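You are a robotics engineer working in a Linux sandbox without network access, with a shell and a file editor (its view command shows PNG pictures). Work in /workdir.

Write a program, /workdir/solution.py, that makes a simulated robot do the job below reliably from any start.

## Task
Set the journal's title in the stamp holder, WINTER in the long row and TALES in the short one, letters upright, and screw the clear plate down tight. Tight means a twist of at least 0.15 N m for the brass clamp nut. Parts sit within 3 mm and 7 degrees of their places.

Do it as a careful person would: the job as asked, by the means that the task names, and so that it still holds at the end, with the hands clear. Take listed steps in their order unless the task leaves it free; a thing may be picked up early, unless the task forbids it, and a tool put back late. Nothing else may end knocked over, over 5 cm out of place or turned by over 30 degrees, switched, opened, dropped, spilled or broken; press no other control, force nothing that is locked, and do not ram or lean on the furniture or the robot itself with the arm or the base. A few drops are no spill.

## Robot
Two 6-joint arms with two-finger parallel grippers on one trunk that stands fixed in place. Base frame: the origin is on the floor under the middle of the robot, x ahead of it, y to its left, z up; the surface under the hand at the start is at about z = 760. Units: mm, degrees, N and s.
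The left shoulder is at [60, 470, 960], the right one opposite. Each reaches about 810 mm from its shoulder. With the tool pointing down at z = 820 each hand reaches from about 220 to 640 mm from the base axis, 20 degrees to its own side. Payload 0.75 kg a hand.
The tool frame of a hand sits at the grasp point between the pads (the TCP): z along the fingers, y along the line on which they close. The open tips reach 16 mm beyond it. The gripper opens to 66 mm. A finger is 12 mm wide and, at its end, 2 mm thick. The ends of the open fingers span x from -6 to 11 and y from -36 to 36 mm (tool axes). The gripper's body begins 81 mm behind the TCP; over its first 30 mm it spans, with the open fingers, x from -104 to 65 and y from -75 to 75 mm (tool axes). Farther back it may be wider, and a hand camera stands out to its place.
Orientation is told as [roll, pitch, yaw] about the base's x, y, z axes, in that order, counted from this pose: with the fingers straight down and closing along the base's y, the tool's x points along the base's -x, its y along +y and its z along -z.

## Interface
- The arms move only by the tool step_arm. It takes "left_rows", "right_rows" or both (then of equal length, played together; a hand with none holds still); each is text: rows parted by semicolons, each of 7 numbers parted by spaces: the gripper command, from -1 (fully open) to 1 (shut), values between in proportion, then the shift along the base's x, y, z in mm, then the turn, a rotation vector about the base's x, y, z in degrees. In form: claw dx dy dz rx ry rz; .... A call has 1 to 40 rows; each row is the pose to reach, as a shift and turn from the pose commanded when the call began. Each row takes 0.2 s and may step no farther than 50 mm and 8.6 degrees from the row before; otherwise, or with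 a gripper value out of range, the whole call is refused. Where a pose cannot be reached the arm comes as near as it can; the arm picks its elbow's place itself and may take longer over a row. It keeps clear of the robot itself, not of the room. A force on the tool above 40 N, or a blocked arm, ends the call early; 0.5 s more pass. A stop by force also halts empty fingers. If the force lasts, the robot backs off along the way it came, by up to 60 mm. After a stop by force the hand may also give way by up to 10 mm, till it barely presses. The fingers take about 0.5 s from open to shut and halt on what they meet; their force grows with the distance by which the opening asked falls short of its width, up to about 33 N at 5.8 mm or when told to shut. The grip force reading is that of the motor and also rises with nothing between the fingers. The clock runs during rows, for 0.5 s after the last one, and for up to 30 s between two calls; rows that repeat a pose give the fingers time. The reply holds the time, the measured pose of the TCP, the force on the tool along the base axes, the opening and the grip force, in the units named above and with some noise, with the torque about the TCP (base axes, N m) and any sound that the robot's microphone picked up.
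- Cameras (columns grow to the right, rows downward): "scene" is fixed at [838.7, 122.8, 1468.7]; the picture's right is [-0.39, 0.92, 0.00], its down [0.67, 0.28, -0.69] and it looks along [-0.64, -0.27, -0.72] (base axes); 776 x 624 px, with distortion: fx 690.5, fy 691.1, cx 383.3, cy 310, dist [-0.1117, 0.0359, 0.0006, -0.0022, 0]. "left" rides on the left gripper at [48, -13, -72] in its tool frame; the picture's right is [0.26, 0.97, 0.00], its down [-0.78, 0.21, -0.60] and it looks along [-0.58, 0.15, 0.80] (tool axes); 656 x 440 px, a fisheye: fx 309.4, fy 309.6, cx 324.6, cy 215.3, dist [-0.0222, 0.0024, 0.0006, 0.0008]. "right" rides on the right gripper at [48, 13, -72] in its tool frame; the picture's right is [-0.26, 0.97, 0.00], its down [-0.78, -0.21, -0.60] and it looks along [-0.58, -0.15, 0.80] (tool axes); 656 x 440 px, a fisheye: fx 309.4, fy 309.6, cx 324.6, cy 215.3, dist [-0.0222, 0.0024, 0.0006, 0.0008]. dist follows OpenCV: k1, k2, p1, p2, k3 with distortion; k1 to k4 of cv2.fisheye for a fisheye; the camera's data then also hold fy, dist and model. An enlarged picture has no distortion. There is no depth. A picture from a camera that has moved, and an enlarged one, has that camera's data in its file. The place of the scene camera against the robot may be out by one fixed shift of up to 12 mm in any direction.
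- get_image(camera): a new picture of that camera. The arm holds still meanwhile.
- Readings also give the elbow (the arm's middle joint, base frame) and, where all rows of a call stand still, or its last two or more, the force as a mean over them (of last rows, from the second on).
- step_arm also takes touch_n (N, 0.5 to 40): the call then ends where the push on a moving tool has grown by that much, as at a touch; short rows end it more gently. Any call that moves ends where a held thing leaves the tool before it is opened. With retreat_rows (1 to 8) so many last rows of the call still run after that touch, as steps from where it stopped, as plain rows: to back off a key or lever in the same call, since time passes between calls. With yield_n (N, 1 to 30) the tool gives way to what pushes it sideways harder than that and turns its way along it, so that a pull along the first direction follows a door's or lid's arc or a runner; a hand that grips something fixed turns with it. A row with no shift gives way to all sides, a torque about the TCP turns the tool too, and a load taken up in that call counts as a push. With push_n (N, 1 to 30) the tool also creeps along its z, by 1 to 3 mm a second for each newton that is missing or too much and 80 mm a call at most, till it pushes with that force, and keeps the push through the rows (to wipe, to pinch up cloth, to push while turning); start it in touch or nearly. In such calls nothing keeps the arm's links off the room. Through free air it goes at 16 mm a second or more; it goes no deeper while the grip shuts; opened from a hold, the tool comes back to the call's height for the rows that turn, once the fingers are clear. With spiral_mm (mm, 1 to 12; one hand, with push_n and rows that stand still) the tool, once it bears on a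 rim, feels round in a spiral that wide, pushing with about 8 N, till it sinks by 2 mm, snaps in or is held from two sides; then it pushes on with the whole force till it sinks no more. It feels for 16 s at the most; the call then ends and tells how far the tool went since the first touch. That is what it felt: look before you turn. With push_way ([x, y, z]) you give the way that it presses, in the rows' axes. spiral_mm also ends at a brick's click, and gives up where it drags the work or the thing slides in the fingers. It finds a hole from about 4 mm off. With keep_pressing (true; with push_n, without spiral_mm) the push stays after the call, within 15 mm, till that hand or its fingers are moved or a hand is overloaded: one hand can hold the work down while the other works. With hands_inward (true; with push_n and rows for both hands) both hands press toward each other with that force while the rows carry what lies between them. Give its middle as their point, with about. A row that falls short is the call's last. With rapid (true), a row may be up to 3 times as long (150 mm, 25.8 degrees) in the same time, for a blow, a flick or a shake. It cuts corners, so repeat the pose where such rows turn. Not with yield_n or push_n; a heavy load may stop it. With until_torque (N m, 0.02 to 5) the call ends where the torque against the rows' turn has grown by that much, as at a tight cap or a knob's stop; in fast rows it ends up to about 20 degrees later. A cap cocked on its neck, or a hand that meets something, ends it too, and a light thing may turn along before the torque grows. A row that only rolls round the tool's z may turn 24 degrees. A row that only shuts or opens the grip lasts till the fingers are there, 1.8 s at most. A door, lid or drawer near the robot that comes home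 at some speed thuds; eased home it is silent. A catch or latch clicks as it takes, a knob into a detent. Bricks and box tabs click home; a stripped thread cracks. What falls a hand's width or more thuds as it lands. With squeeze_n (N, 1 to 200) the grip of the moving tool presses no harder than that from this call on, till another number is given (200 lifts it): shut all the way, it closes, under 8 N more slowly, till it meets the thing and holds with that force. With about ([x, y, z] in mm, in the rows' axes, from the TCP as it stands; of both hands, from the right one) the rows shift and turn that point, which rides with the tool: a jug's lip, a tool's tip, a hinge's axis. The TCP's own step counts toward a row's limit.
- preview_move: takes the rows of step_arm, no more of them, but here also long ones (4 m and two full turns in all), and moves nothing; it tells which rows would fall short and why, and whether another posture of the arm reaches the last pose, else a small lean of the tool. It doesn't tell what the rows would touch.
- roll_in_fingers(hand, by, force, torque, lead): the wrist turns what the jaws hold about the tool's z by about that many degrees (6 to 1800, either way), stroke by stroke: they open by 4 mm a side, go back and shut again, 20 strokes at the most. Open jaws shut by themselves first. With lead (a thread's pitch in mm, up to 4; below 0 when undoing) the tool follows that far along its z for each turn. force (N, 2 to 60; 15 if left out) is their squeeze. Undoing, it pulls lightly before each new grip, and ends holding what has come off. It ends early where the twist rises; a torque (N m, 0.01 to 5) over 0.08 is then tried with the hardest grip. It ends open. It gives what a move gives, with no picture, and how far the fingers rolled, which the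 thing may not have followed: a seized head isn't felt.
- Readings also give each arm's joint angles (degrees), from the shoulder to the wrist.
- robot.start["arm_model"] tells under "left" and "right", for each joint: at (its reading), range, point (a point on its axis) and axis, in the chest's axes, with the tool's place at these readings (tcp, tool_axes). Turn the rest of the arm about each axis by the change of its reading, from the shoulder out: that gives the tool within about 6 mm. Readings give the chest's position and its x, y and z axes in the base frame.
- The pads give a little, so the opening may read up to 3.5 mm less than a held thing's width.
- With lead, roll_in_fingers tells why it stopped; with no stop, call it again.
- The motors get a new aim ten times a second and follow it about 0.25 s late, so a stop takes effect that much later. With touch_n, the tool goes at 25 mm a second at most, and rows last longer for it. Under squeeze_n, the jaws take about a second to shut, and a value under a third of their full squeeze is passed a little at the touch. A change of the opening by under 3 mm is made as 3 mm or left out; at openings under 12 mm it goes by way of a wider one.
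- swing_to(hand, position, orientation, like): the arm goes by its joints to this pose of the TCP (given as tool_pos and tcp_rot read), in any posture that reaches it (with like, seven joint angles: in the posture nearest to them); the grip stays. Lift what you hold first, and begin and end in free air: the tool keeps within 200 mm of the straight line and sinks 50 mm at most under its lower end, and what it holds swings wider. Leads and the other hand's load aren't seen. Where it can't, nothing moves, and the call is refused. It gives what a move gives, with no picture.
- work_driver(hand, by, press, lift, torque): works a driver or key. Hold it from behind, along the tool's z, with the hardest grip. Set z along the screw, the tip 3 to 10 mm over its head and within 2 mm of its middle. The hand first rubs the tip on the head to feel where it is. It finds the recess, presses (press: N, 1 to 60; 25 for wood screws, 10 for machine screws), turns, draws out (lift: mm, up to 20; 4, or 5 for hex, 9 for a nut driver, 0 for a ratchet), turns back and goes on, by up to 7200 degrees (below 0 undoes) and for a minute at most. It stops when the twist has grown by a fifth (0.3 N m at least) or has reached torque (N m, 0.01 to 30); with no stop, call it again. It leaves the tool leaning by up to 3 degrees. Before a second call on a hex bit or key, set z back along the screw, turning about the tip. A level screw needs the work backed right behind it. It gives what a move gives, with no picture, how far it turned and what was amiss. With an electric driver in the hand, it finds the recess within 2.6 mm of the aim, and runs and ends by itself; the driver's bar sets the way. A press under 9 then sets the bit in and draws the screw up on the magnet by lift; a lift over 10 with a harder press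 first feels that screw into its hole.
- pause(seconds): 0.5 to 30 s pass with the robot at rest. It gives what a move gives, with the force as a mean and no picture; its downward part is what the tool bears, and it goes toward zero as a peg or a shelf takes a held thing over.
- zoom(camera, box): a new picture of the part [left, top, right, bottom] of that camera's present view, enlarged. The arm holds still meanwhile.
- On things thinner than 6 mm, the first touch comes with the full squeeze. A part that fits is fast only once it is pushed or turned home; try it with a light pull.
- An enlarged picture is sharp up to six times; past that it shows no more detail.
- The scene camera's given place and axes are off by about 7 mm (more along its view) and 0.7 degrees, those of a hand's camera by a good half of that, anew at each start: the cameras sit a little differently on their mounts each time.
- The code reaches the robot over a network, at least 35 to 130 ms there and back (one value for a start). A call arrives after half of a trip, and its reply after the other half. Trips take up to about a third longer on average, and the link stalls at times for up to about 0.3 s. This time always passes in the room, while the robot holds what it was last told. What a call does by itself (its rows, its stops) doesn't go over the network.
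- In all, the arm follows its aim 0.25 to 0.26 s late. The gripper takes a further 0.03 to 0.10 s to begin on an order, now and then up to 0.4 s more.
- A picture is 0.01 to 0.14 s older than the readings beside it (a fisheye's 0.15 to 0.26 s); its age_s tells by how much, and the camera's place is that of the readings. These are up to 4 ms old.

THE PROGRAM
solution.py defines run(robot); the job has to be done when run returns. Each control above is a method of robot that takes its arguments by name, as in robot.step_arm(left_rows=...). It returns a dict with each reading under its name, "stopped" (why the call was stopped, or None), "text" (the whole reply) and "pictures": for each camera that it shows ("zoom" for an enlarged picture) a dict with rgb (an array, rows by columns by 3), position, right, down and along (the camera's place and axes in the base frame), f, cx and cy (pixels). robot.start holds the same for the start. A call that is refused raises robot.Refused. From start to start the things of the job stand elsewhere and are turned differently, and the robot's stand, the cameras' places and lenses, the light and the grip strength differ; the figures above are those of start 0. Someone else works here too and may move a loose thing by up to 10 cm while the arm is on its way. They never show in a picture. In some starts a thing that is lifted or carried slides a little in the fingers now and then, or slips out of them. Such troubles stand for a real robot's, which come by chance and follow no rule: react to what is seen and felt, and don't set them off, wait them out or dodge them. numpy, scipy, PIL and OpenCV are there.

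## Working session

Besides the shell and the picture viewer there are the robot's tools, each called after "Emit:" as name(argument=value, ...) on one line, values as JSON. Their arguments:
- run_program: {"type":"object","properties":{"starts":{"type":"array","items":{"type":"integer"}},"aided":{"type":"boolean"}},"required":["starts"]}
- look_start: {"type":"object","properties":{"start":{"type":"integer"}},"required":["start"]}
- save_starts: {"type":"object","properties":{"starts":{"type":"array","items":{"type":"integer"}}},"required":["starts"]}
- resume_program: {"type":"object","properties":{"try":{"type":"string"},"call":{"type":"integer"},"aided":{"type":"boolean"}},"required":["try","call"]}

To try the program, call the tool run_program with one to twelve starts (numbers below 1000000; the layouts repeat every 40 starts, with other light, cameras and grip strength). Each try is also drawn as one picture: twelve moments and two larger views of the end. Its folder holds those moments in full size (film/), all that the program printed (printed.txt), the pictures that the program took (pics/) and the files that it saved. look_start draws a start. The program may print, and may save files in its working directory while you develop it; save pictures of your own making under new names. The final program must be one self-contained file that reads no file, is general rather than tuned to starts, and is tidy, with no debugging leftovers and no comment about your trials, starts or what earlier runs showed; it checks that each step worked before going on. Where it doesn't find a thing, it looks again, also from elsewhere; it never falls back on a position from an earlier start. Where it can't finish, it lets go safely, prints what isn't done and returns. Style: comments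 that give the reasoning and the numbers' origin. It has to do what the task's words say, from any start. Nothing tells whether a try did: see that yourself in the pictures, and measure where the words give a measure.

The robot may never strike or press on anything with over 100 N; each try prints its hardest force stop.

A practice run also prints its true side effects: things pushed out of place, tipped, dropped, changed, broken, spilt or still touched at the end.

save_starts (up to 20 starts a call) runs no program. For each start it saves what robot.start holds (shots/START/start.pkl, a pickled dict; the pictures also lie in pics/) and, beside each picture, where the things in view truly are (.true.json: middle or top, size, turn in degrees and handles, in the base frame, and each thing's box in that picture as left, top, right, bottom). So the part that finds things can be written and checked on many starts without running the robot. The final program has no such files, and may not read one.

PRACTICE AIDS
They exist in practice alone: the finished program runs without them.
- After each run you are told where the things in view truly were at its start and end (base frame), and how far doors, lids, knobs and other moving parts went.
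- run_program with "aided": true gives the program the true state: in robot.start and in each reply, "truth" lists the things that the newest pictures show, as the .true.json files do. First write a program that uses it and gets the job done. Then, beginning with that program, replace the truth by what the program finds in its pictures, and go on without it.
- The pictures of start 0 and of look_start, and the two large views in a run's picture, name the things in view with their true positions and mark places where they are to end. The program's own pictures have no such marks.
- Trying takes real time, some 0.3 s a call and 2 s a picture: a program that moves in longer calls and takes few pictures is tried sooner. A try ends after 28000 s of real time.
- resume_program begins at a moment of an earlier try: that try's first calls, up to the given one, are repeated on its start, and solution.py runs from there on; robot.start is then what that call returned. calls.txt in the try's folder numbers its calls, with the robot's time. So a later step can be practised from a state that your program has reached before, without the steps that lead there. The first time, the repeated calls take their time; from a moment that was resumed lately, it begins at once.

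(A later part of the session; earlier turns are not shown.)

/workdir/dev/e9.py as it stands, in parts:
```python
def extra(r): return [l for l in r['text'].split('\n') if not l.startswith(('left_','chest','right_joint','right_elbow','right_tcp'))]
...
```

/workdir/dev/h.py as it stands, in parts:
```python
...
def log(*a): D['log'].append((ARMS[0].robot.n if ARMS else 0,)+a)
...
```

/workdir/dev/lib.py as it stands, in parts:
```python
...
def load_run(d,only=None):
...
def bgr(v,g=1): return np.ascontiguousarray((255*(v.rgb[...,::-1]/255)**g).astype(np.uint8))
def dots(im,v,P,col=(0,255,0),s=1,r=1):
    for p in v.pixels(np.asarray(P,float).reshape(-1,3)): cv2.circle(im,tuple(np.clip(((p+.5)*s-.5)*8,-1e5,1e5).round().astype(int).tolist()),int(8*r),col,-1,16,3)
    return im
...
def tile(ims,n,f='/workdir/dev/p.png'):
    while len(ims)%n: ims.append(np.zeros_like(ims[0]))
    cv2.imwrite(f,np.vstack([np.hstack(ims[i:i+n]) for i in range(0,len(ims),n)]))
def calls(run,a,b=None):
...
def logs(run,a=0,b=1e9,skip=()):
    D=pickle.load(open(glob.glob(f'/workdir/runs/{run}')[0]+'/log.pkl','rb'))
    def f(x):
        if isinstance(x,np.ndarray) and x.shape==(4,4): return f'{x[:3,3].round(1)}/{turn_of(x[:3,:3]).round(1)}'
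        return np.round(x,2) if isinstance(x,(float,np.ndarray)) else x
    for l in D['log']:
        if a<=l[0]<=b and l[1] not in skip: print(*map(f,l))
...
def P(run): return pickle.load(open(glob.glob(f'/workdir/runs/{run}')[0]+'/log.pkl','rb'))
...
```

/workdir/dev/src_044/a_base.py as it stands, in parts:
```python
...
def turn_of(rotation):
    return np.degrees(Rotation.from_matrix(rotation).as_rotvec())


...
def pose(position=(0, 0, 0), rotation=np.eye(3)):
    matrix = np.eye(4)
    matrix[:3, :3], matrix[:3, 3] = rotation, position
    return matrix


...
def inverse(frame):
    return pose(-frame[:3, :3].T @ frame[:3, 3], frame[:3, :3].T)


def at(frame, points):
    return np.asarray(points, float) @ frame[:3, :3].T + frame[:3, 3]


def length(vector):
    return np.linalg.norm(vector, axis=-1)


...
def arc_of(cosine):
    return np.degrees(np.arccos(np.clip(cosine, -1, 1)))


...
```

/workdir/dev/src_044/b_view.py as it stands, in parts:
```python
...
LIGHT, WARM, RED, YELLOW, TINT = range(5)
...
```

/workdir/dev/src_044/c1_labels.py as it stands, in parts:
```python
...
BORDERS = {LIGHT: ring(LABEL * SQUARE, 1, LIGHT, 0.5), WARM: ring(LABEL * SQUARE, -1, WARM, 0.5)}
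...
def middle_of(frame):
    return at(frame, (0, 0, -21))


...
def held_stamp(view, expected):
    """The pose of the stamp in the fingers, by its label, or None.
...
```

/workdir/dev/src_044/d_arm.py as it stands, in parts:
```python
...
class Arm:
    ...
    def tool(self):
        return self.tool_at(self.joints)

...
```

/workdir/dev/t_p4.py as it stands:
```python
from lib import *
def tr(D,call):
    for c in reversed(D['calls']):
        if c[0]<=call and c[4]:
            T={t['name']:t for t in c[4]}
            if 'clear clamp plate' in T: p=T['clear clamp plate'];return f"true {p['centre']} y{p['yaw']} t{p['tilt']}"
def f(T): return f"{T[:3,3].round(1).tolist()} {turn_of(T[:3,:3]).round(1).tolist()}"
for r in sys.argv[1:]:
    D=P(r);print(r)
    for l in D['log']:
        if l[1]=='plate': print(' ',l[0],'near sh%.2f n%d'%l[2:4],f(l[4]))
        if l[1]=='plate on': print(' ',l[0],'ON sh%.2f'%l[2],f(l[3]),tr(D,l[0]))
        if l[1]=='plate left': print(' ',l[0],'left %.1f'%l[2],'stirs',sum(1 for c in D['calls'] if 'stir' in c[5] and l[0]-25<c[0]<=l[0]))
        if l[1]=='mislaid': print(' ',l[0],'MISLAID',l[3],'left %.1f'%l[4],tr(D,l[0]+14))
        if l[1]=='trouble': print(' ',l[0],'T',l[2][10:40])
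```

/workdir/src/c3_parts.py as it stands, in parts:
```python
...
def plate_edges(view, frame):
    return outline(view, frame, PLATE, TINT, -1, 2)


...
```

Emit:
run_program(starts=[496,454,473,162,348,260], aided=true)

```text
start 496: the program ran to its end; ended at 2343 s after 1254 calls; force stops 0; side effects: none; picture: runs/047_start496/film.png
truly, at the start (base frame, mm): letter a stamp middle [416.0, 53.0, 787.0], turned -90.0 degrees; letter e stamp middle [416.0, -15.0, 787.0], turned -90.0 degrees; letter e stamp middle [416.0, -49.0, 787.0], turned -90.0 degrees; letter i stamp middle [370.0, 53.0, 787.0], turned -90.0 degrees; letter l stamp middle [370.0, 19.0, 787.0], turned -90.0 degrees; letter n stamp middle [445.0, 30.0, 781.0], turned 103.0 degrees; letter r stamp middle [460.0, -22.0, 781.0], turned -90.0 degrees; letter s stamp middle [324.0, 19.0, 787.0], turned -90.0 degrees; letter t stamp middle [324.0, -15.0, 787.0], turned -90.0 degrees; letter t stamp middle [324.0, -49.0, 787.0], turned -90.0 degrees; letter w stamp middle [324.0, -83.0, 787.0], turned -90.0 degrees; clear clamp plate middle [391.0, -472.0, 779.0], turned -88.0 degrees; brass clamp nut middle [324.0, -439.0, 775.0], turned -88.0 degrees; brass clamp nut middle [334.0, -545.0, 775.0], turned 128.0 degrees; stamp holder middle [440.0, -240.0, 793.0], turned -90.0 degrees; letter o stamp middle [370.0, -49.0, 787.0], turned -90.0 degrees
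truly, at the end (base frame, mm): letter a stamp middle [423.0, -223.0, 789.0], turned -90.0 degrees; letter e stamp middle [423.0, -257.0, 789.0], turned -90.0 degrees; letter e stamp middle [459.0, -266.0, 789.0], turned -90.0 degrees; letter i stamp middle [459.0, -215.0, 789.0], turned -90.0 degrees; letter l stamp middle [423.0, -240.0, 789.0], turned -90.0 degrees; letter n stamp middle [459.0, -232.0, 789.0], turned -90.0 degrees; letter r stamp middle [459.0, -283.0, 789.0], turned -90.0 degrees; letter s stamp middle [423.0, -275.0, 789.0], turned -90.0 degrees; letter t stamp middle [423.0, -206.0, 789.0], turned -90.0 degrees; letter t stamp middle [459.0, -249.0, 789.0], turned -90.0 degrees; letter w stamp middle [459.0, -198.0, 789.0], turned -90.0 degrees; clear clamp plate middle [441.0, -240.0, 813.0], turned -90.0 degrees; brass clamp nut middle [441.0, -316.0, 823.0], turned -128.0 degrees; brass clamp nut middle [442.0, -164.0, 822.0], turned -1.0 degrees; letter h stamp middle [416.0, -83.0, 787.0], turned -90.0 degrees; stamp holder middle [442.0, -240.0, 793.0], turned -90.0 degrees
truly, parts that move: journal cover turns from 0 (shut) to 192 (open) degrees: -0 at the start, -0 to -0 on the way, -0 at the end; front leaf of the bethlehem card turns from 0 (shut) to 180 (open) degrees: -0 at the start, -0 to -0 on the way, -0 at the end
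True [0.87, 0.81]; True [0.81, 0.81]; True [0.88, 0.78]; True [0.22 0.21]

start 454: the program ran to its end; ended at 2244 s after 1085 calls; force stops 0; side effects: none; picture: runs/047_start454/film.png
truly, at the start (base frame, mm): letter a stamp middle [491.0, -29.0, 781.0], turned 173.0 degrees; letter e stamp middle [414.0, -9.0, 787.0], turned -90.0 degrees; letter e stamp middle [414.0, -43.0, 787.0], turned -90.0 degrees; letter i stamp middle [367.0, 24.0, 787.0], turned -95.0 degrees; letter l stamp middle [451.0, -21.0, 781.0], turned -134.0 degrees; letter n stamp middle [368.0, -9.0, 787.0], turned -90.0 degrees; letter r stamp middle [321.0, 58.0, 787.0], turned -90.0 degrees; letter s stamp middle [321.0, 24.0, 787.0], turned -90.0 degrees; letter t stamp middle [322.0, -10.0, 787.0], turned -90.0 degrees; letter t stamp middle [322.0, -44.0, 787.0], turned -90.0 degrees; letter w stamp middle [322.0, -77.0, 787.0], turned -90.0 degrees; clear clamp plate middle [392.0, -474.0, 779.0], turned -89.0 degrees; brass clamp nut middle [326.0, -440.0, 775.0], turned -89.0 degrees; brass clamp nut middle [321.0, -531.0, 775.0], turned 61.0 degrees; letter o stamp middle [368.0, -43.0, 787.0], turned -90.0 degrees; letter d stamp middle [413.0, 25.0, 787.0], turned -90.0 degrees
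truly, at the end (base frame, mm): letter a stamp middle [422.0, -222.0, 789.0], turned -90.0 degrees; letter e stamp middle [423.0, -257.0, 789.0], turned -90.0 degrees; letter e stamp middle [458.0, -265.0, 789.0], turned -90.0 degrees; letter i stamp middle [458.0, -214.0, 789.0], turned 90.0 degrees; letter l stamp middle [423.0, -240.0, 789.0], turned -90.0 degrees; letter n stamp middle [458.0, -231.0, 789.0], turned -90.0 degrees; letter r stamp middle [458.0, -283.0, 789.0], turned -90.0 degrees; letter s stamp middle [423.0, -274.0, 789.0], turned -90.0 degrees; letter t stamp middle [422.0, -205.0, 789.0], turned -90.0 degrees; letter t stamp middle [458.0, -249.0, 789.0], turned -90.0 degrees; letter w stamp middle [458.0, -197.0, 789.0], turned -90.0 degrees; clear clamp plate middle [434.0, -238.0, 819.0], turned 85.0 degrees; brass clamp nut middle [326.0, -440.0, 775.0], turned -89.0 degrees; brass clamp nut middle [321.0, -531.0, 775.0], turned 61.0 degrees; small parts board middle [364.0, -475.0, 768.0], turned -89.0 degrees; stamp holder middle [440.0, -240.0, 793.0], turned -90.0 degrees
truly, parts that move: journal cover turns from 0 (shut) to 192 (open) degrees: -0 at the start, -0 to -0 on the way, -0 at the end; third journal page turns from 0 (shut) to 178 (open) degrees: -0 at the start, -0 to -0 on the way, -0 at the end; front leaf of the bethlehem card turns from 0 (shut) to 180 (open) degrees: -0 at the start, -0 to -0 on the way, -0 at the end
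True [0.41, 0.43]; T the stamp holder was not found
T the stamp holder was not found
 another exception occurred:

Traceback (most recent call last):
  File "solution.py", line 2178, in run
    if not guarded(job,mislay,job,E,drop) and job.covered: continue
           ~~~~~~~^^^^^^^^^^^^^^^^^^^^^^^
  File "solution.py", line 2157, in guarded
    job.survey();return False
    ~~~~~~~~~~^^
  File "solution.py", line 1509, in survey
    self.find_holder(holder_under(self.stamps), self.holder, spotted, spotted @ flat(0, 0, 0, 180))
    ~~~~~~~~~~~~~~~~^^^^^^^^^^^^^^^^^^^^^^^^^^^^^^^^^^^^^^^^^^^^^^^^^^^^^^^^^^^^^^^^^^^^^^^^^^^^^^^
  File "solution.py", line 1543, in find_holder
    raise Trouble("the stamp holder was not found")
<run_path>.Trouble: the stamp holder was not found

start 473: the program ran to its end; ended at 3889 s after 1911 calls; force stops 0; side effects: none; picture: runs/047_start473/film.png
truly, at the start (base frame, mm): letter a stamp middle [416.0, 203.0, 787.0], turned -90.0 degrees; letter e stamp middle [469.0, 132.0, 781.0], turned -101.0 degrees; letter e stamp middle [461.0, 105.0, 781.0], turned 92.0 degrees; letter i stamp middle [370.0, 203.0, 787.0], turned -90.0 degrees; letter l stamp middle [446.0, 211.0, 781.0], turned 71.0 degrees; letter n stamp middle [370.0, 135.0, 787.0], turned -90.0 degrees; letter r stamp middle [324.0, 203.0, 787.0], turned -90.0 degrees; letter s stamp middle [324.0, 169.0, 787.0], turned -90.0 degrees; letter t stamp middle [500.0, 114.0, 781.0], turned -40.0 degrees; letter t stamp middle [324.0, 101.0, 787.0], turned -90.0 degrees; letter w stamp middle [349.0, -19.0, 781.0], turned -24.0 degrees; clear clamp plate middle [393.0, -320.0, 779.0], turned -88.0 degrees; brass clamp nut middle [474.0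, -328.0, 767.0], turned -157.0 degrees; brass clamp nut middle [309.0, -307.0, 775.0], turned -31.0 degrees; letter d stamp middle [416.0, 169.0, 787.0], turned -90.0 degrees; letter o stamp middle [370.0, 101.0, 787.0], turned -90.0 degrees
truly, at the end (base frame, mm): letter a stamp middle [408.0, -81.0, 789.0], turned -82.0 degrees; letter e stamp middle [450.0, -118.0, 789.0], turned -83.0 degrees; letter e stamp middle [413.0, -115.0, 789.0], turned -82.0 degrees; letter i stamp middle [443.0, -67.0, 789.0], turned -82.0 degrees; letter l stamp middle [411.0, -98.0, 789.0], turned -82.0 degrees; letter n stamp middle [445.0, -84.0, 789.0], turned -82.0 degrees; letter r stamp middle [452.0, -135.0, 789.0], turned -82.0 degrees; letter s stamp middle [415.0, -132.0, 789.0], turned -82.0 degrees; letter t stamp middle [406.0, -64.0, 789.0], turned -82.0 degrees; letter t stamp middle [447.0, -101.0, 789.0], turned -82.0 degrees; letter w stamp middle [441.0, -50.0, 789.0], turned -82.0 degrees; clear clamp plate middle [428.0, -94.0, 813.0], turned -82.0 degrees; brass clamp nut middle [419.0, -20.0, 822.0], turned 71.0 degrees; brass clamp nut middle [439.0, -170.0, 823.0], turned -79.0 degrees; letter h stamp middle [416.0, 67.0, 787.0], turned -90.0 degrees; stamp holder middle [429.0, -95.0, 793.0], turned -82.0 degrees
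truly, parts that move: journal cover turns from 0 (shut) to 192 (open) degrees: -0 at the start, -0 to -0 on the way, -0 at the end; front leaf of the bethlehem card turns from 0 (shut) to 180 (open) degrees: -0 at the start, -0 to -0 on the way, -0 at the end; front leaf of the blue best-wishes card turns from 0 (shut) to 180 (open) degrees: -0 at the start, -0 to -0 on the way, -0 at the end; front leaf of the birthday card turns from 0 (shut) to 180 (open) degrees: -0 at the start, -0 to -0 on the way, -0 at the end
True [0.65, 0.73]; True [0.58, 0.79]; True [0.67, 0.57]; T a nut is not where it should be
True [0.23 0.26]

start 162: the program ran to its end; ended at 2667 s after 1388 calls; force stops 0; side effects: none; picture: runs/047_start162/film.png
truly, at the start (base frame, mm): letter a stamp middle [412.0, 162.0, 787.0], turned -85.0 degrees; letter e stamp middle [417.0, 94.0, 787.0], turned -85.0 degrees; letter e stamp middle [420.0, 60.0, 787.0], turned -85.0 degrees; letter i stamp middle [366.0, 158.0, 787.0], turned -85.0 degrees; letter l stamp middle [475.0, 52.0, 781.0], turned -162.0 degrees; letter n stamp middle [372.0, 91.0, 787.0], turned -85.0 degrees; letter r stamp middle [320.0, 155.0, 787.0], turned -85.0 degrees; letter s stamp middle [323.0, 121.0, 787.0], turned -85.0 degrees; letter t stamp middle [326.0, 87.0, 787.0], turned -85.0 degrees; letter t stamp middle [328.0, 53.0, 787.0], turned -85.0 degrees; letter w stamp middle [318.0, -12.0, 781.0], turned 8.0 degrees; clear clamp plate middle [387.0, -356.0, 779.0], turned -88.0 degrees; brass clamp nut middle [460.0, -359.0, 767.0], turned -91.0 degrees; brass clamp nut middle [317.0, -443.0, 775.0], turned 80.0 degrees; letter d stamp middle [415.0, 128.0, 787.0], turned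 -85.0 degrees; letter o stamp middle [374.0, 57.0, 787.0], turned -85.0 degrees
truly, at the end (base frame, mm): letter a stamp middle [424.0, -123.0, 789.0], turned -92.0 degrees; letter e stamp middle [423.0, -157.0, 789.0], turned -92.0 degrees; letter e stamp middle [458.0, -167.0, 789.0], turned -92.0 degrees; letter i stamp middle [460.0, -116.0, 789.0], turned -92.0 degrees; letter l stamp middle [423.0, -140.0, 789.0], turned -92.0 degrees; letter n stamp middle [460.0, -133.0, 789.0], turned -92.0 degrees; letter r stamp middle [458.0, -184.0, 789.0], turned -92.0 degrees; letter s stamp middle [422.0, -174.0, 789.0], turned -92.0 degrees; letter t stamp middle [425.0, -106.0, 789.0], turned -92.0 degrees; letter t stamp middle [459.0, -150.0, 789.0], turned -92.0 degrees; letter w stamp middle [461.0, -99.0, 789.0], turned -92.0 degrees; clear clamp plate middle [441.0, -140.0, 813.0], turned -92.0 degrees; brass clamp nut middle [445.0, -65.0, 822.0], turned 103.0 degrees; brass clamp nut middle [439.0, -216.0, 823.0], turned 42.0 degrees; stamp holder middle [442.0, -140.0, 793.0], turned -92.0 degrees; letter h stamp middle [423.0, 27.0, 787.0], turned -86.0 degrees
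truly, parts that move: journal cover turns from 0 (shut) to 192 (open) degrees: -0 at the start, -0 to -0 on the way, -0 at the end; third journal page turns from 0 (shut) to 178 (open) degrees: -0 at the start, -0 to -0 on the way, -0 at the end; front leaf of the bethlehem card turns from 0 (shut) to 180 (open) degrees: -0 at the start, -0 to -0 on the way, -0 at the end; front leaf of the blue best-wishes card turns from 0 (shut) to 180 (open) degrees: -0 at the start, -0 to -0 on the way, -0 at the end; front leaf of the birthday card turns from 0 (shut) to 180 (open) degrees: -0 at the start, -0 to -0 on the way, -0 at the end
True [0.61, 0.52]; True [0.48, 0.68]; True [0.5, 0.52]; True [0.25 0.38]

start 348: the program ran to its end; ended at 4310 s after 2099 calls; force stops 1, the hardest at 40 N; side effects: none; picture: runs/047_start348/film.png
truly, at the start (base frame, mm): letter a stamp middle [516.0, 153.0, 787.0], turned -90.0 degrees; letter e stamp middle [547.0, 152.0, 781.0], turned 3.0 degrees; letter e stamp middle [594.0, 59.0, 781.0], turned -58.0 degrees; letter i stamp middle [470.0, 153.0, 787.0], turned -90.0 degrees; letter l stamp middle [470.0, 119.0, 787.0], turned -90.0 degrees; letter n stamp middle [556.0, 65.0, 781.0], turned 66.0 degrees; letter r stamp middle [424.0, 153.0, 787.0], turned -90.0 degrees; letter s stamp middle [424.0, 119.0, 787.0], turned -90.0 degrees; letter t stamp middle [424.0, 85.0, 787.0], turned -90.0 degrees; letter t stamp middle [424.0, 51.0, 787.0], turned -90.0 degrees; letter w stamp middle [424.0, 17.0, 787.0], turned -90.0 degrees; clear clamp plate middle [472.0, -368.0, 779.0], turned -90.0 degrees; brass clamp nut middle [404.0, -451.0, 775.0], turned 137.0 degrees; brass clamp nut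 middle [547.0, -408.0, 767.0], turned 116.0 degrees; stamp holder middle [540.0, -140.0, 793.0], turned -90.0 degrees; small parts board middle [444.0, -368.0, 768.0], turned -90.0 degrees
truly, at the end (base frame, mm): letter a stamp middle [493.0, -141.0, 789.0], turned -73.0 degrees; letter e stamp middle [503.0, -174.0, 789.0], turned -73.0 degrees; letter e stamp middle [540.0, -172.0, 789.0], turned -72.0 degrees; letter i stamp middle [525.0, -123.0, 789.0], turned -72.0 degrees; letter l stamp middle [498.0, -158.0, 789.0], turned -73.0 degrees; letter n stamp middle [530.0, -139.0, 789.0], turned -72.0 degrees; letter r stamp middle [545.0, -188.0, 789.0], turned -72.0 degrees; letter s stamp middle [509.0, -190.0, 789.0], turned -72.0 degrees; letter t stamp middle [535.0, -155.0, 789.0], turned -73.0 degrees; letter t stamp middle [488.0, -125.0, 789.0], turned -73.0 degrees; letter w stamp middle [520.0, -106.0, 789.0], turned -72.0 degrees; clear clamp plate middle [509.0, -156.0, 819.0], turned 113.0 degrees; brass clamp nut middle [538.0, -225.0, 823.0], turned 137.0 degrees; brass clamp nut middle [638.0, -442.0, 767.0], turned 103.0 degrees; small parts board middle [444.0, -368.0, 768.0], turned -90.0 degrees; journal cover middle [682.0, -585.0, 799.0], turned to -0.0 degrees (shut 0.0, open 192.0)
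truly, parts that move: journal cover turns from 0 (shut) to 192 (open) degrees: -0 at the start, -0 to -0 on the way, -0 at the end
T the left arm did not get there: stopped in row 16 
True [0.71, 0.79]; True [0.77]; True [0.24]; T a nut does not go onto its stud
T a nut is not where it should be
T a nut is not where it should be
False [0.02]

start 260: the program ran to its end; ended at 2666 s after 1370 calls; force stops 0; side effects: none; picture: runs/047_start260/film.png
truly, at the start (base frame, mm): letter a stamp middle [466.0, 103.0, 787.0], turned -90.0 degrees; letter e stamp middle [466.0, 35.0, 787.0], turned -90.0 degrees; letter e stamp middle [466.0, 1.0, 787.0], turned -90.0 degrees; letter i stamp middle [420.0, 103.0, 787.0], turned -90.0 degrees; letter l stamp middle [420.0, 69.0, 787.0], turned -90.0 degrees; letter n stamp middle [420.0, 35.0, 787.0], turned -90.0 degrees; letter r stamp middle [499.0, 38.0, 781.0], turned 7.0 degrees; letter s stamp middle [374.0, 104.0, 787.0], turned 3.0 degrees; letter t stamp middle [374.0, 35.0, 787.0], turned -90.0 degrees; letter t stamp middle [374.0, 1.0, 787.0], turned -90.0 degrees; letter w stamp middle [374.0, -33.0, 787.0], turned -90.0 degrees; clear clamp plate middle [420.0, -430.0, 779.0], turned -84.0 degrees; brass clamp nut middle [520.0, -463.0, 767.0], turned 89.0 degrees; brass clamp nut middle [359.0, -472.0, 775.0], turned -84.0 degrees; letter o stamp middle [420.0, 1.0, 787.0], turned -90.0 degrees; letter d stamp middle [466.0, 69.0, 787.0], turned -90.0 degrees
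truly, at the end (base frame, mm): letter a stamp middle [477.0, -170.0, 789.0], turned -93.0 degrees; letter e stamp middle [475.0, -205.0, 789.0], turned -93.0 degrees; letter e stamp middle [511.0, -215.0, 789.0], turned -93.0 degrees; letter i stamp middle [514.0, -164.0, 789.0], turned -93.0 degrees; letter l stamp middle [476.0, -187.0, 789.0], turned -93.0 degrees; letter n stamp middle [513.0, -181.0, 789.0], turned -94.0 degrees; letter r stamp middle [510.0, -232.0, 789.0], turned -93.0 degrees; letter s stamp middle [475.0, -221.0, 789.0], turned -93.0 degrees; letter t stamp middle [478.0, -153.0, 789.0], turned -94.0 degrees; letter t stamp middle [512.0, -198.0, 789.0], turned -93.0 degrees; letter w stamp middle [515.0, -147.0, 789.0], turned -93.0 degrees; clear clamp plate middle [494.0, -188.0, 813.0], turned -93.0 degrees; brass clamp nut middle [499.0, -112.0, 822.0], turned -91.0 degrees; brass clamp nut middle [490.0, -264.0, 823.0], turned -135.0 degrees; letter h stamp middle [466.0, -33.0, 787.0], turned -90.0 degrees; stamp holder middle [495.0, -188.0, 793.0], turned -93.0 degrees
truly, parts that move: journal cover turns from 0 (shut) to 192 (open) degrees: -0 at the start, -0 to -0 on the way, -0 at the end
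True [0.63, 0.6]; True [0.64, 0.61]; True [0.54, 0.62]; True [0.26 0.25]
```

```bash
cd /workdir/dev; python3 t_p4.py 047_start{454,348} | cut -c1-130; python3 - <<'E'
from lib import *
D=P('047_start348');t=[l for l in D['log'] if l[1]=='trouble'];print(t[0]);n=t[0][0]
calls('047_start348',n-5,n+1)
logs('047_start348',n-25,n,skip=('begin','holder'))
D=P('047_start454');print([(l[0],round(l[2],3),round(l[3],2),l[4]) for l in D['log'] if l[1]=='holder'][-14:])
D=P('047_start348');print([(l[0],round(l[2],3),round(l[3],2),l[4]) for l in D['log'] if l[1]=='holder' and 1000<l[0]<1300])
E
```

```text
047_start454
  526 near sh0.58 n316 [0.0, -1.5, -1.3] [-0.0, -0.1, -0.1]
  529 near sh0.94 n107 [1.4, 1.2, 0.6] [0.0, -0.0, -0.1]
  551 left 0.4 stirs 0
  575 ON sh0.46 [1.4, -0.2, 62.1] [0.0, 4.9, -0.1] true [439.0, -240.0, 813.0] y90.0 t0
  607 left 5.0 stirs 2
  630 left 4.9 stirs 2
  646 left -0.1 stirs 2
  670 ON sh0.46 [-0.4, 1.5, 53.1] [0.0, -0.6, 0.1] true [441.0, -239.0, 813.0] y-90.0 t0
  694 MISLAID 0 left 13.5 true [449.0, -241.0, 819.0] y83.0 t7
  718 ON sh0.41 [2.4, 8.1, 62.7] [0.4, 8.7, -6.4] true [449.0, -241.0, 819.0] y83.0 t7
  740 left 0.9 stirs 0
  764 ON sh0.43 [-0.4, 0.1, 50.4] [-0.1, -0.0, 0.9] true [441.0, -240.0, 813.0] y90.0 t0
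  785 MISLAID 0 left 8.0 true [438.0, -241.0, 819.0] y-89.0 t8
  797 T holder was not found
  965 MISLAID 0 left 2.3 true [434.0, -238.0, 819.0] y85.0 t8
  977 T holder was not found
047_start348
  395 T rm did not get there: stopped 
  1051 near sh0.75 n408 [-0.2, 0.9, -1.6] [-0.0, -0.1, 0.0]
  1055 near sh1.00 n122 [0.0, -0.4, 0.2] [-0.0, 0.0, -0.1]
  1083 left -0.1 stirs 1
  1110 ON sh0.60 [-1.0, 0.6, 56.6] [0.3, -2.8, -0.3] true [516.0, -150.0, 813.0] y108.0 t0
  1131 MISLAID 0 left 8.1 true [510.0, -153.0, 819.0] y111.0 t8
  1158 ON sh0.71 [1.2, -5.2, 60.5] [0.4, 7.5, 3.3] true [510.0, -153.0, 819.0] y111.0 t8
  1182 left 1.1 stirs 0
  1209 ON sh0.79 [0.6, -0.5, 54.9] [-0.2, -0.3, 0.1] true [515.0, -151.0, 813.0] y108.0 t0
  1228 MISLAID 0 left 0.0 true [515.0, -151.0, 813.0] y109.0 t0
  1255 ON sh0.77 [1.0, -0.8, 53.7] [-0.1, -0.2, 0.4] true [515.0, -151.0, 813.0] y109.0 t0
  1276 MISLAID 0 left 7.7 true [505.0, -156.0, 819.0] y116.0 t8
  1303 ON sh0.24 [-0.3, -3.3, 52.3] [-0.0, -0.3, 0.5] true [505.0, -156.0, 819.0] y116.0 t8
  1563 T  not go onto its stud
  1738 T ot where it should be
  1955 T ot where it should be
(395, 'trouble', 'the left arm did not get there: stopped in row 16 (left hand): the force on the tool passed its limit at 40 N (the readings are from after the stop); the commanded pose is now the measured one')
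390 step 860.8 glide/travel/set_down l [335.2  -3.2 834.5] d[-0.8 -0.1  1.4] rot0.2 w12.9 F[1.1, -0.1, -1.1] r [ 299.9 -361.8  960.7] d[-0.1  0.1  0.7] rot0.2 w22.9 F[-0.4, -0.2, 0.9] 
391 swin 861.5 swing/renew_command/travel l [335.3  -2.8 834.4] d[-0.7  0.3  1.3] rot0.2 w12.9 F[-1.9, 2.7, -1.1] 
393 zoom  set_down/move_stamp/move_stamp 
394 step 866.9 glide/set_down/move_stamp l [312.5  33.6 854.6] d[-23.4  56.1  41.4] rot30.2 w12.9 F[-0.6, 1.0, -1.8] stopped in row 16 (left hand): the force on the tool passed its limit at 40 N (the readings are from after the stop); the commanded pose is now the measured one
395 swin 867.7 swing/anchor/glide l [312.   33.9 857.5] d[-0.5  0.3  0.8] rot0.2 w12.9 F[-4.3, 9.1, -0.3] 
396 step 873.2 glide/travel/withdraw l [335.2  -2.3 835.3] d[-0.8  0.6  0.5] rot0.2 w12.9 F[-0.4, 0.3, -1.6] 
371 moved I [ 529.9 -116.2  810.3]/[  0.    0.  -71.3] [ 529.6 -116.6  810.2]/[  0.    0.  -71.4] True
371 move N left [560.1  69.8 801.8]/[ 0.  0. 66.] [0.  5.2 2.7]/[110.4 110.4 -29.6] [336.  -8. 802.]/[0. 0. 0.]
395 trouble the left arm did not get there: stopped in row 16 (left hand): the force on the tool passed its limit at 40 N (the readings are from after the stop); the commanded pose is now the measured one
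[(614, np.float64(0.059), np.float32(0.91), 11), (637, np.float64(0.059), np.float32(0.91), 11), (658, np.float64(0.067), np.float32(0.66), 32), (706, np.float64(0.067), np.float32(0.61), 32), (732, np.float64(0.063), np.float32(0.92), 11), (752, np.float64(0.066), np.float32(0.67), 32), (797, np.float64(0.06), np.float32(0.59), 32), (877, np.float64(0.058), np.float32(0.69), 32), (886, np.float64(0.064), np.float32(0.73), 32), (977, np.float64(0.053), np.float32(0.65), 32), (1058, np.float64(0.053), np.float32(0.68), 32), (1067, np.float64(0.055), np.float32(0.64), 32), (1076, np.float64(0.016), np.float32(0.01), 32), (1085, np.float64(0.016), np.float32(0.07), 32)]
[(1010, np.float64(0.094), np.float32(0.87), 4), (1036, np.float64(0.102), np.float32(0.88), 33), (1068, np.float64(0.057), np.float32(0.91), 11), (1096, np.float64(0.062), np.float32(0.86), 33), (1144, np.float64(0.066), np.float32(0.82), 33), (1173, np.float64(0.061), np.float32(0.89), 11), (1195, np.float64(0.071), np.float32(0.89), 33), (1241, np.float64(0.06), np.float32(0.86), 33), (1289, np.float64(0.066), np.float32(0.79), 33)]
```

```bash
cd /workdir/dev; python3 - <<'E'
from lib import *
r='047_start348'
D,A,V=load_run(r,lambda i,p:p['extra']['call'] in(393,) or 1289<p['extra']['call']<=1303)
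v=V[0];mv=[l for l in D['log'] if l[1]=='move' and l[0]==371][0];G=mv[5]
exp=v.tool@inverse(G);f=held_stamp(v,exp);print('lean',arc_of(-v.tool[2,2]));R=inverse(exp)@f;print(R[:3,3],turn_of(R[:3,:3]))
c=[c for c in D['calls'] if c[0]==393][0];print([t for t in c[4] if 'letter n' in t['name']], middle_of(exp), middle_of(f))
c=[c for c in D['calls'] if c[0]==394][0];print(c[3][:420]);print('aim lean',arc_of(-c[6]['left'][2,2]),c[6]['left'][:3,3])
im=bgr(v);dots(im,v,at(exp,BORDERS[LIGHT][:,:3]),(0,0,255));dots(im,v,at(f,BORDERS[LIGHT][:,:3]),(0,255,0))
ims=[cv2.resize(im,(400,400))]
H=[s for k,s in sorted((k,s) for k,s in D['snaps'].items() if isinstance(k,int)) if k>=1303][0]['job']['holder']
for w in V[1:]:
    t=w.channels[TINT];m=np.median(t[w.channels[LIGHT]>np.median(w.channels[LIGHT])]);im=cv2.cvtColor(np.clip(128+160*(t-m+.15),0,255).astype(np.uint8),8)
    T=H@pose((0,0,56));dots(im,w,at(T,plate_edges(w,T)[:,:3]),(0,0,255));ims.append(cv2.resize(im,(400,400)))
D,A,V=load_run('047_start454',lambda i,p:785<p['extra']['call']<=797)
ims+=[cv2.resize(bgr(w),(400,400)) for w in V]
tile(ims,4)
E
```

```text
lean 29.905399916869907
[ 0.07 -1.15 -2.54] [ 1.7  -0.1  -0.51]
[{'name': 'letter n stamp', 'centre': [333.0, -12.0, 811.0], 'size': [14.0, 14.0, 42.0], 'yaw': -1.0, 'tilt': 2, 'foot_top_z': [789.0, 832.0]}] [335.41  -8.03 810.81] [335.52  -8.55 808.27]
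time: 866.9
left_tool_pos: [307.3, 32.9, 854.9]
left_tcp_rot: [-15.2, 26.5, -108.9]
left_ft_force: [-0.6, 1.0, -1.8]
left_torque: [-0.12, -0.13, -0.02]
left_gripper_width: 12.9
left_finger_force: 25.5
left_joint angles: [63.3, 66.8, 0.0, 22.6, -8.2, 120.0, -44.3]
left_elbow: [194.0, 202.9, 1024.0]
left hand out of reach, approached as far as the arm can: row 15 (row 15: joint 2 at its end (1 is at the shoulder); shor
aim lean 59.074422592461886 [335.83 -22.49 813.22]Traceback (most recent call last):
  File "<stdin>", line 10, in <module>
IndexError: list index out of range
```

View /workdir/dev/p.png

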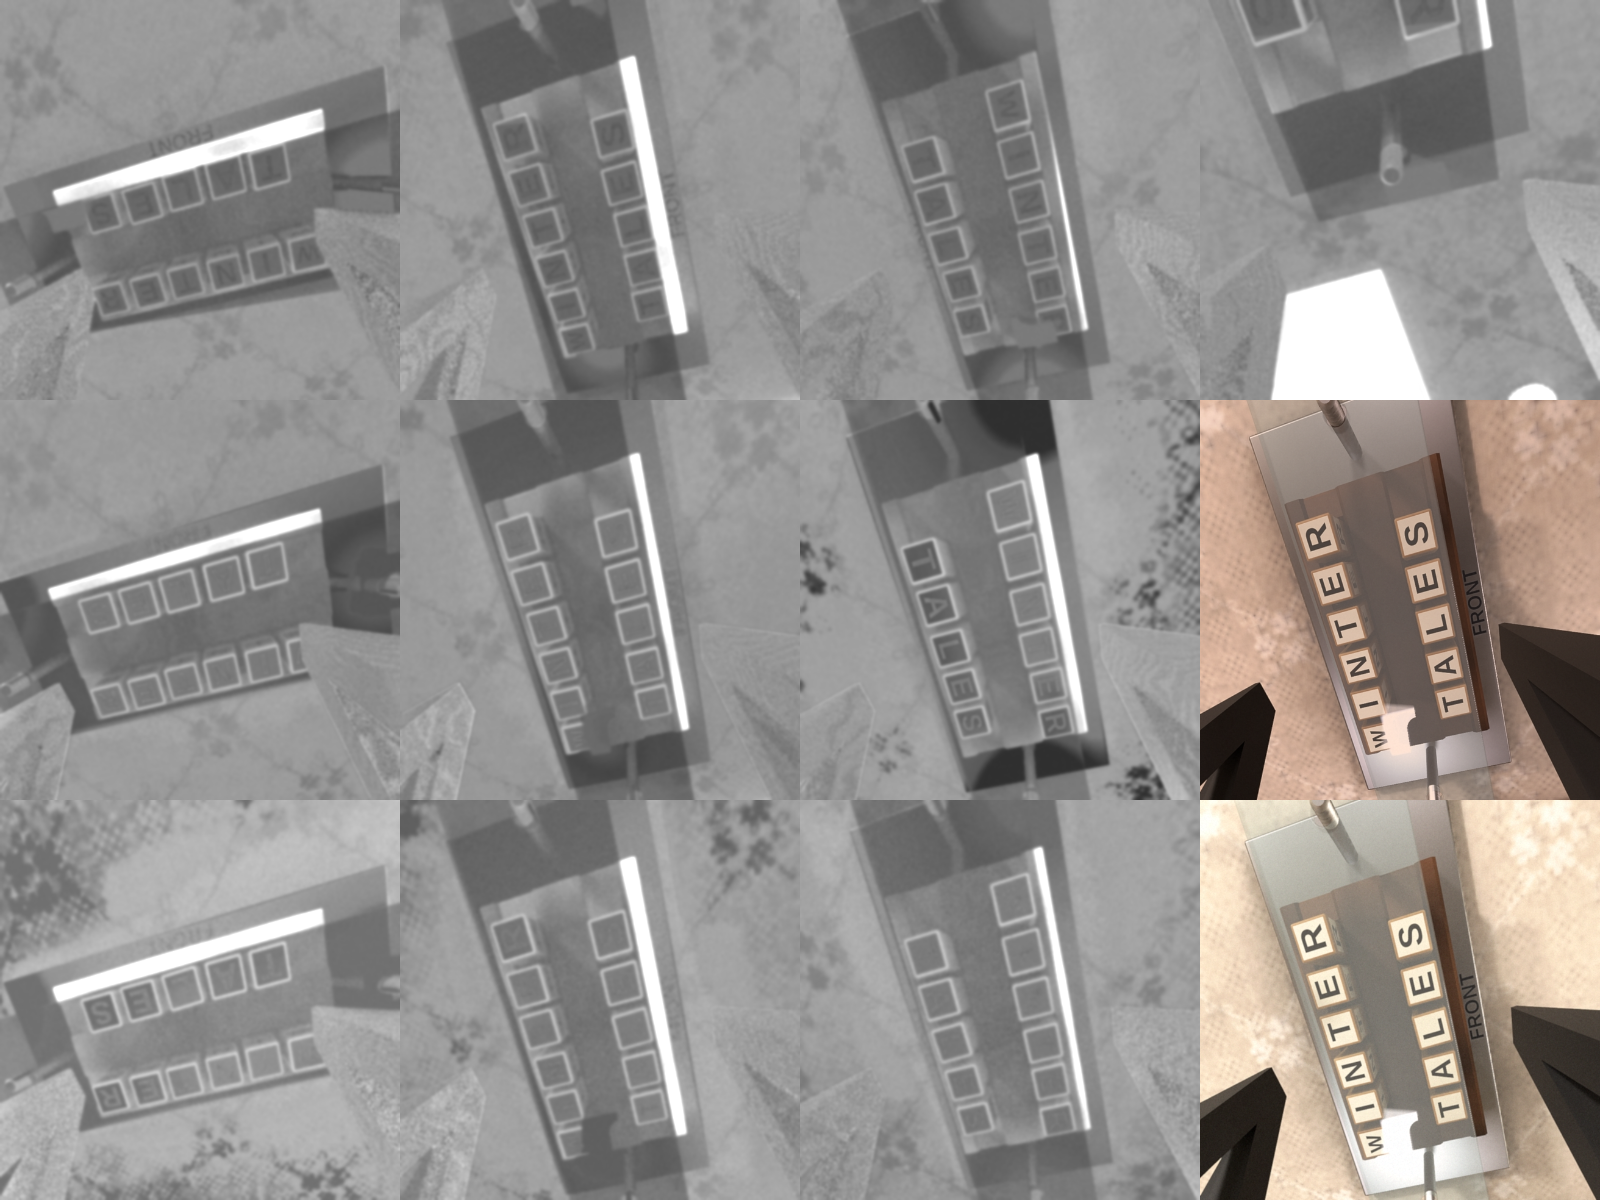

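```bash
cd /workdir/dev; cat > t_sw.py <<'E'
from lib import *
S=[];big=[]
for d in sorted(glob.glob('/workdir/runs/0[34]*_start*')):
    r=os.path.basename(d)
    if r[:3] not in('031','034','039','044','046','047') or not os.path.exists(d+'/log.pkl'): continue
    D=P(r);G=None
    for l in D['log']:
        if l[1]=='move': G=l[5];k=0
        if l[1]=='held':
            s=length(turn_of((G@l[2])[:3,:3]));S.append(('ins',k,s));
            if s>7: big.append((r,l[0],'ins',k,round(s,1)))
            k+=1
    M=[l for l in D['log'] if l[1]=='move']
    for a,b in zip(D['calls'],D['calls'][1:]):
        if a[1]=='zoom' and a[5][:1]==['set_down'] or a[1]=='zoom' and 'set_down' in a[5][:2]:
            side=[m for m in M if m[0]<=a[0]][-1][3];s=length(turn_of(a[6][side][:3,:3].T@b[6][side][:3,:3]));S.append(('set',0,s))
            if s>7: big.append((r,a[0],'set',round(arc_of(-a[6][side][2,2])),round(s,1)))
for k in('ins','set'):
    v=np.array([s for a,_,s in S if a==k]);print(k,len(v),np.percentile(v,[50,90,99,100]))
print(*[tuple(map(lambda x:x if isinstance(x,str) else float(x),b)) for b in big],sep='\n')
E
python3 t_sw.py; python3 - <<'E'
from lib import *
r='047_start348'
D,A,V=load_run(r,lambda i,p:p['extra']['call'] in(393,) or 1289<p['extra']['call']<=1303)
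v=V[0];mv=[l for l in D['log'] if l[1]=='move' and l[0]==371][0];G=mv[5]
exp=v.tool@inverse(G);f=held_stamp(v,exp)
im=bgr(v);dots(im,v,at(f,BORDERS[LIGHT][:,:3]),(0,255,0))
ims=[cv2.resize(im,(400,400))]
H=[s for k,s in sorted((k,s) for k,s in D['snaps'].items() if isinstance(k,int)) if k>=1303][0]['job']['holder'] if 0 else [s for k,s in sorted((k,s) for k,s in D['snaps'].items() if isinstance(k,int)) if k>=1300][0]['job']['holder']
for w in V[1:]:
    t=w.channels[TINT];m=np.median(t[w.channels[LIGHT]>np.median(w.channels[LIGHT])]);im=cv2.cvtColor(np.clip(128+160*(t-m+.15),0,255).astype(np.uint8),8)
    T=H@pose((0,0,56));dots(im,w,at(T,plate_edges(w,T)[:,:3]),(0,0,255));ims.append(cv2.resize(im,(400,400)))
D,A,V=load_run('047_start454',lambda i,p:785<p['extra']['call']<=797)
ims+=[cv2.resize(bgr(w),(400,400)) for w in V]
tile(ims,4)
E
```

```text
ins 663 [0.76 1.27 2.23 3.36]
set 246 [ 0.76  1.3   2.26 89.07]
('047_start348', 393.0, 'set', 30.0, 89.1)Traceback (most recent call last):
  File "<stdin>", line 8, in <module>
IndexError: list index out of range
```

```bash
cd /workdir/dev; python3 - <<'E'
from lib import *
r='047_start348'
D,A,V=load_run(r,lambda i,p:p['extra']['call'] in(393,) or 1289<p['extra']['call']<=1303)
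print(list(D['snaps'])[-12:],[v.extra['call'] for v in V])
v=V[0];ims=[cv2.resize(bgr(v),(400,400))]
H=D['snaps'][min(D['snaps'],key=lambda k:abs(k-1303))]['job']['holder']
for w in V[1:]:
    t=w.channels[TINT];m=np.median(t[w.channels[LIGHT]>np.median(w.channels[LIGHT])]);im=cv2.cvtColor(np.clip(128+160*(t-m+.15),0,255).astype(np.uint8),8)
    T=H@pose((0,0,56));dots(im,w,at(T,plate_edges(w,T)[:,:3]),(0,0,255));ims.append(cv2.resize(im,(400,400)))
D,A,V=load_run('047_start454',lambda i,p:785<p['extra']['call']<=797)
ims+=[cv2.resize(bgr(w),(400,400)) for w in V]
tile(ims,4)
E
```

```text
[712, 764, 794, 828, 857, 897, 927, 963, 992, 1110, 1209, 1255] [393, 1292, 1296, 1300, 1303]
```

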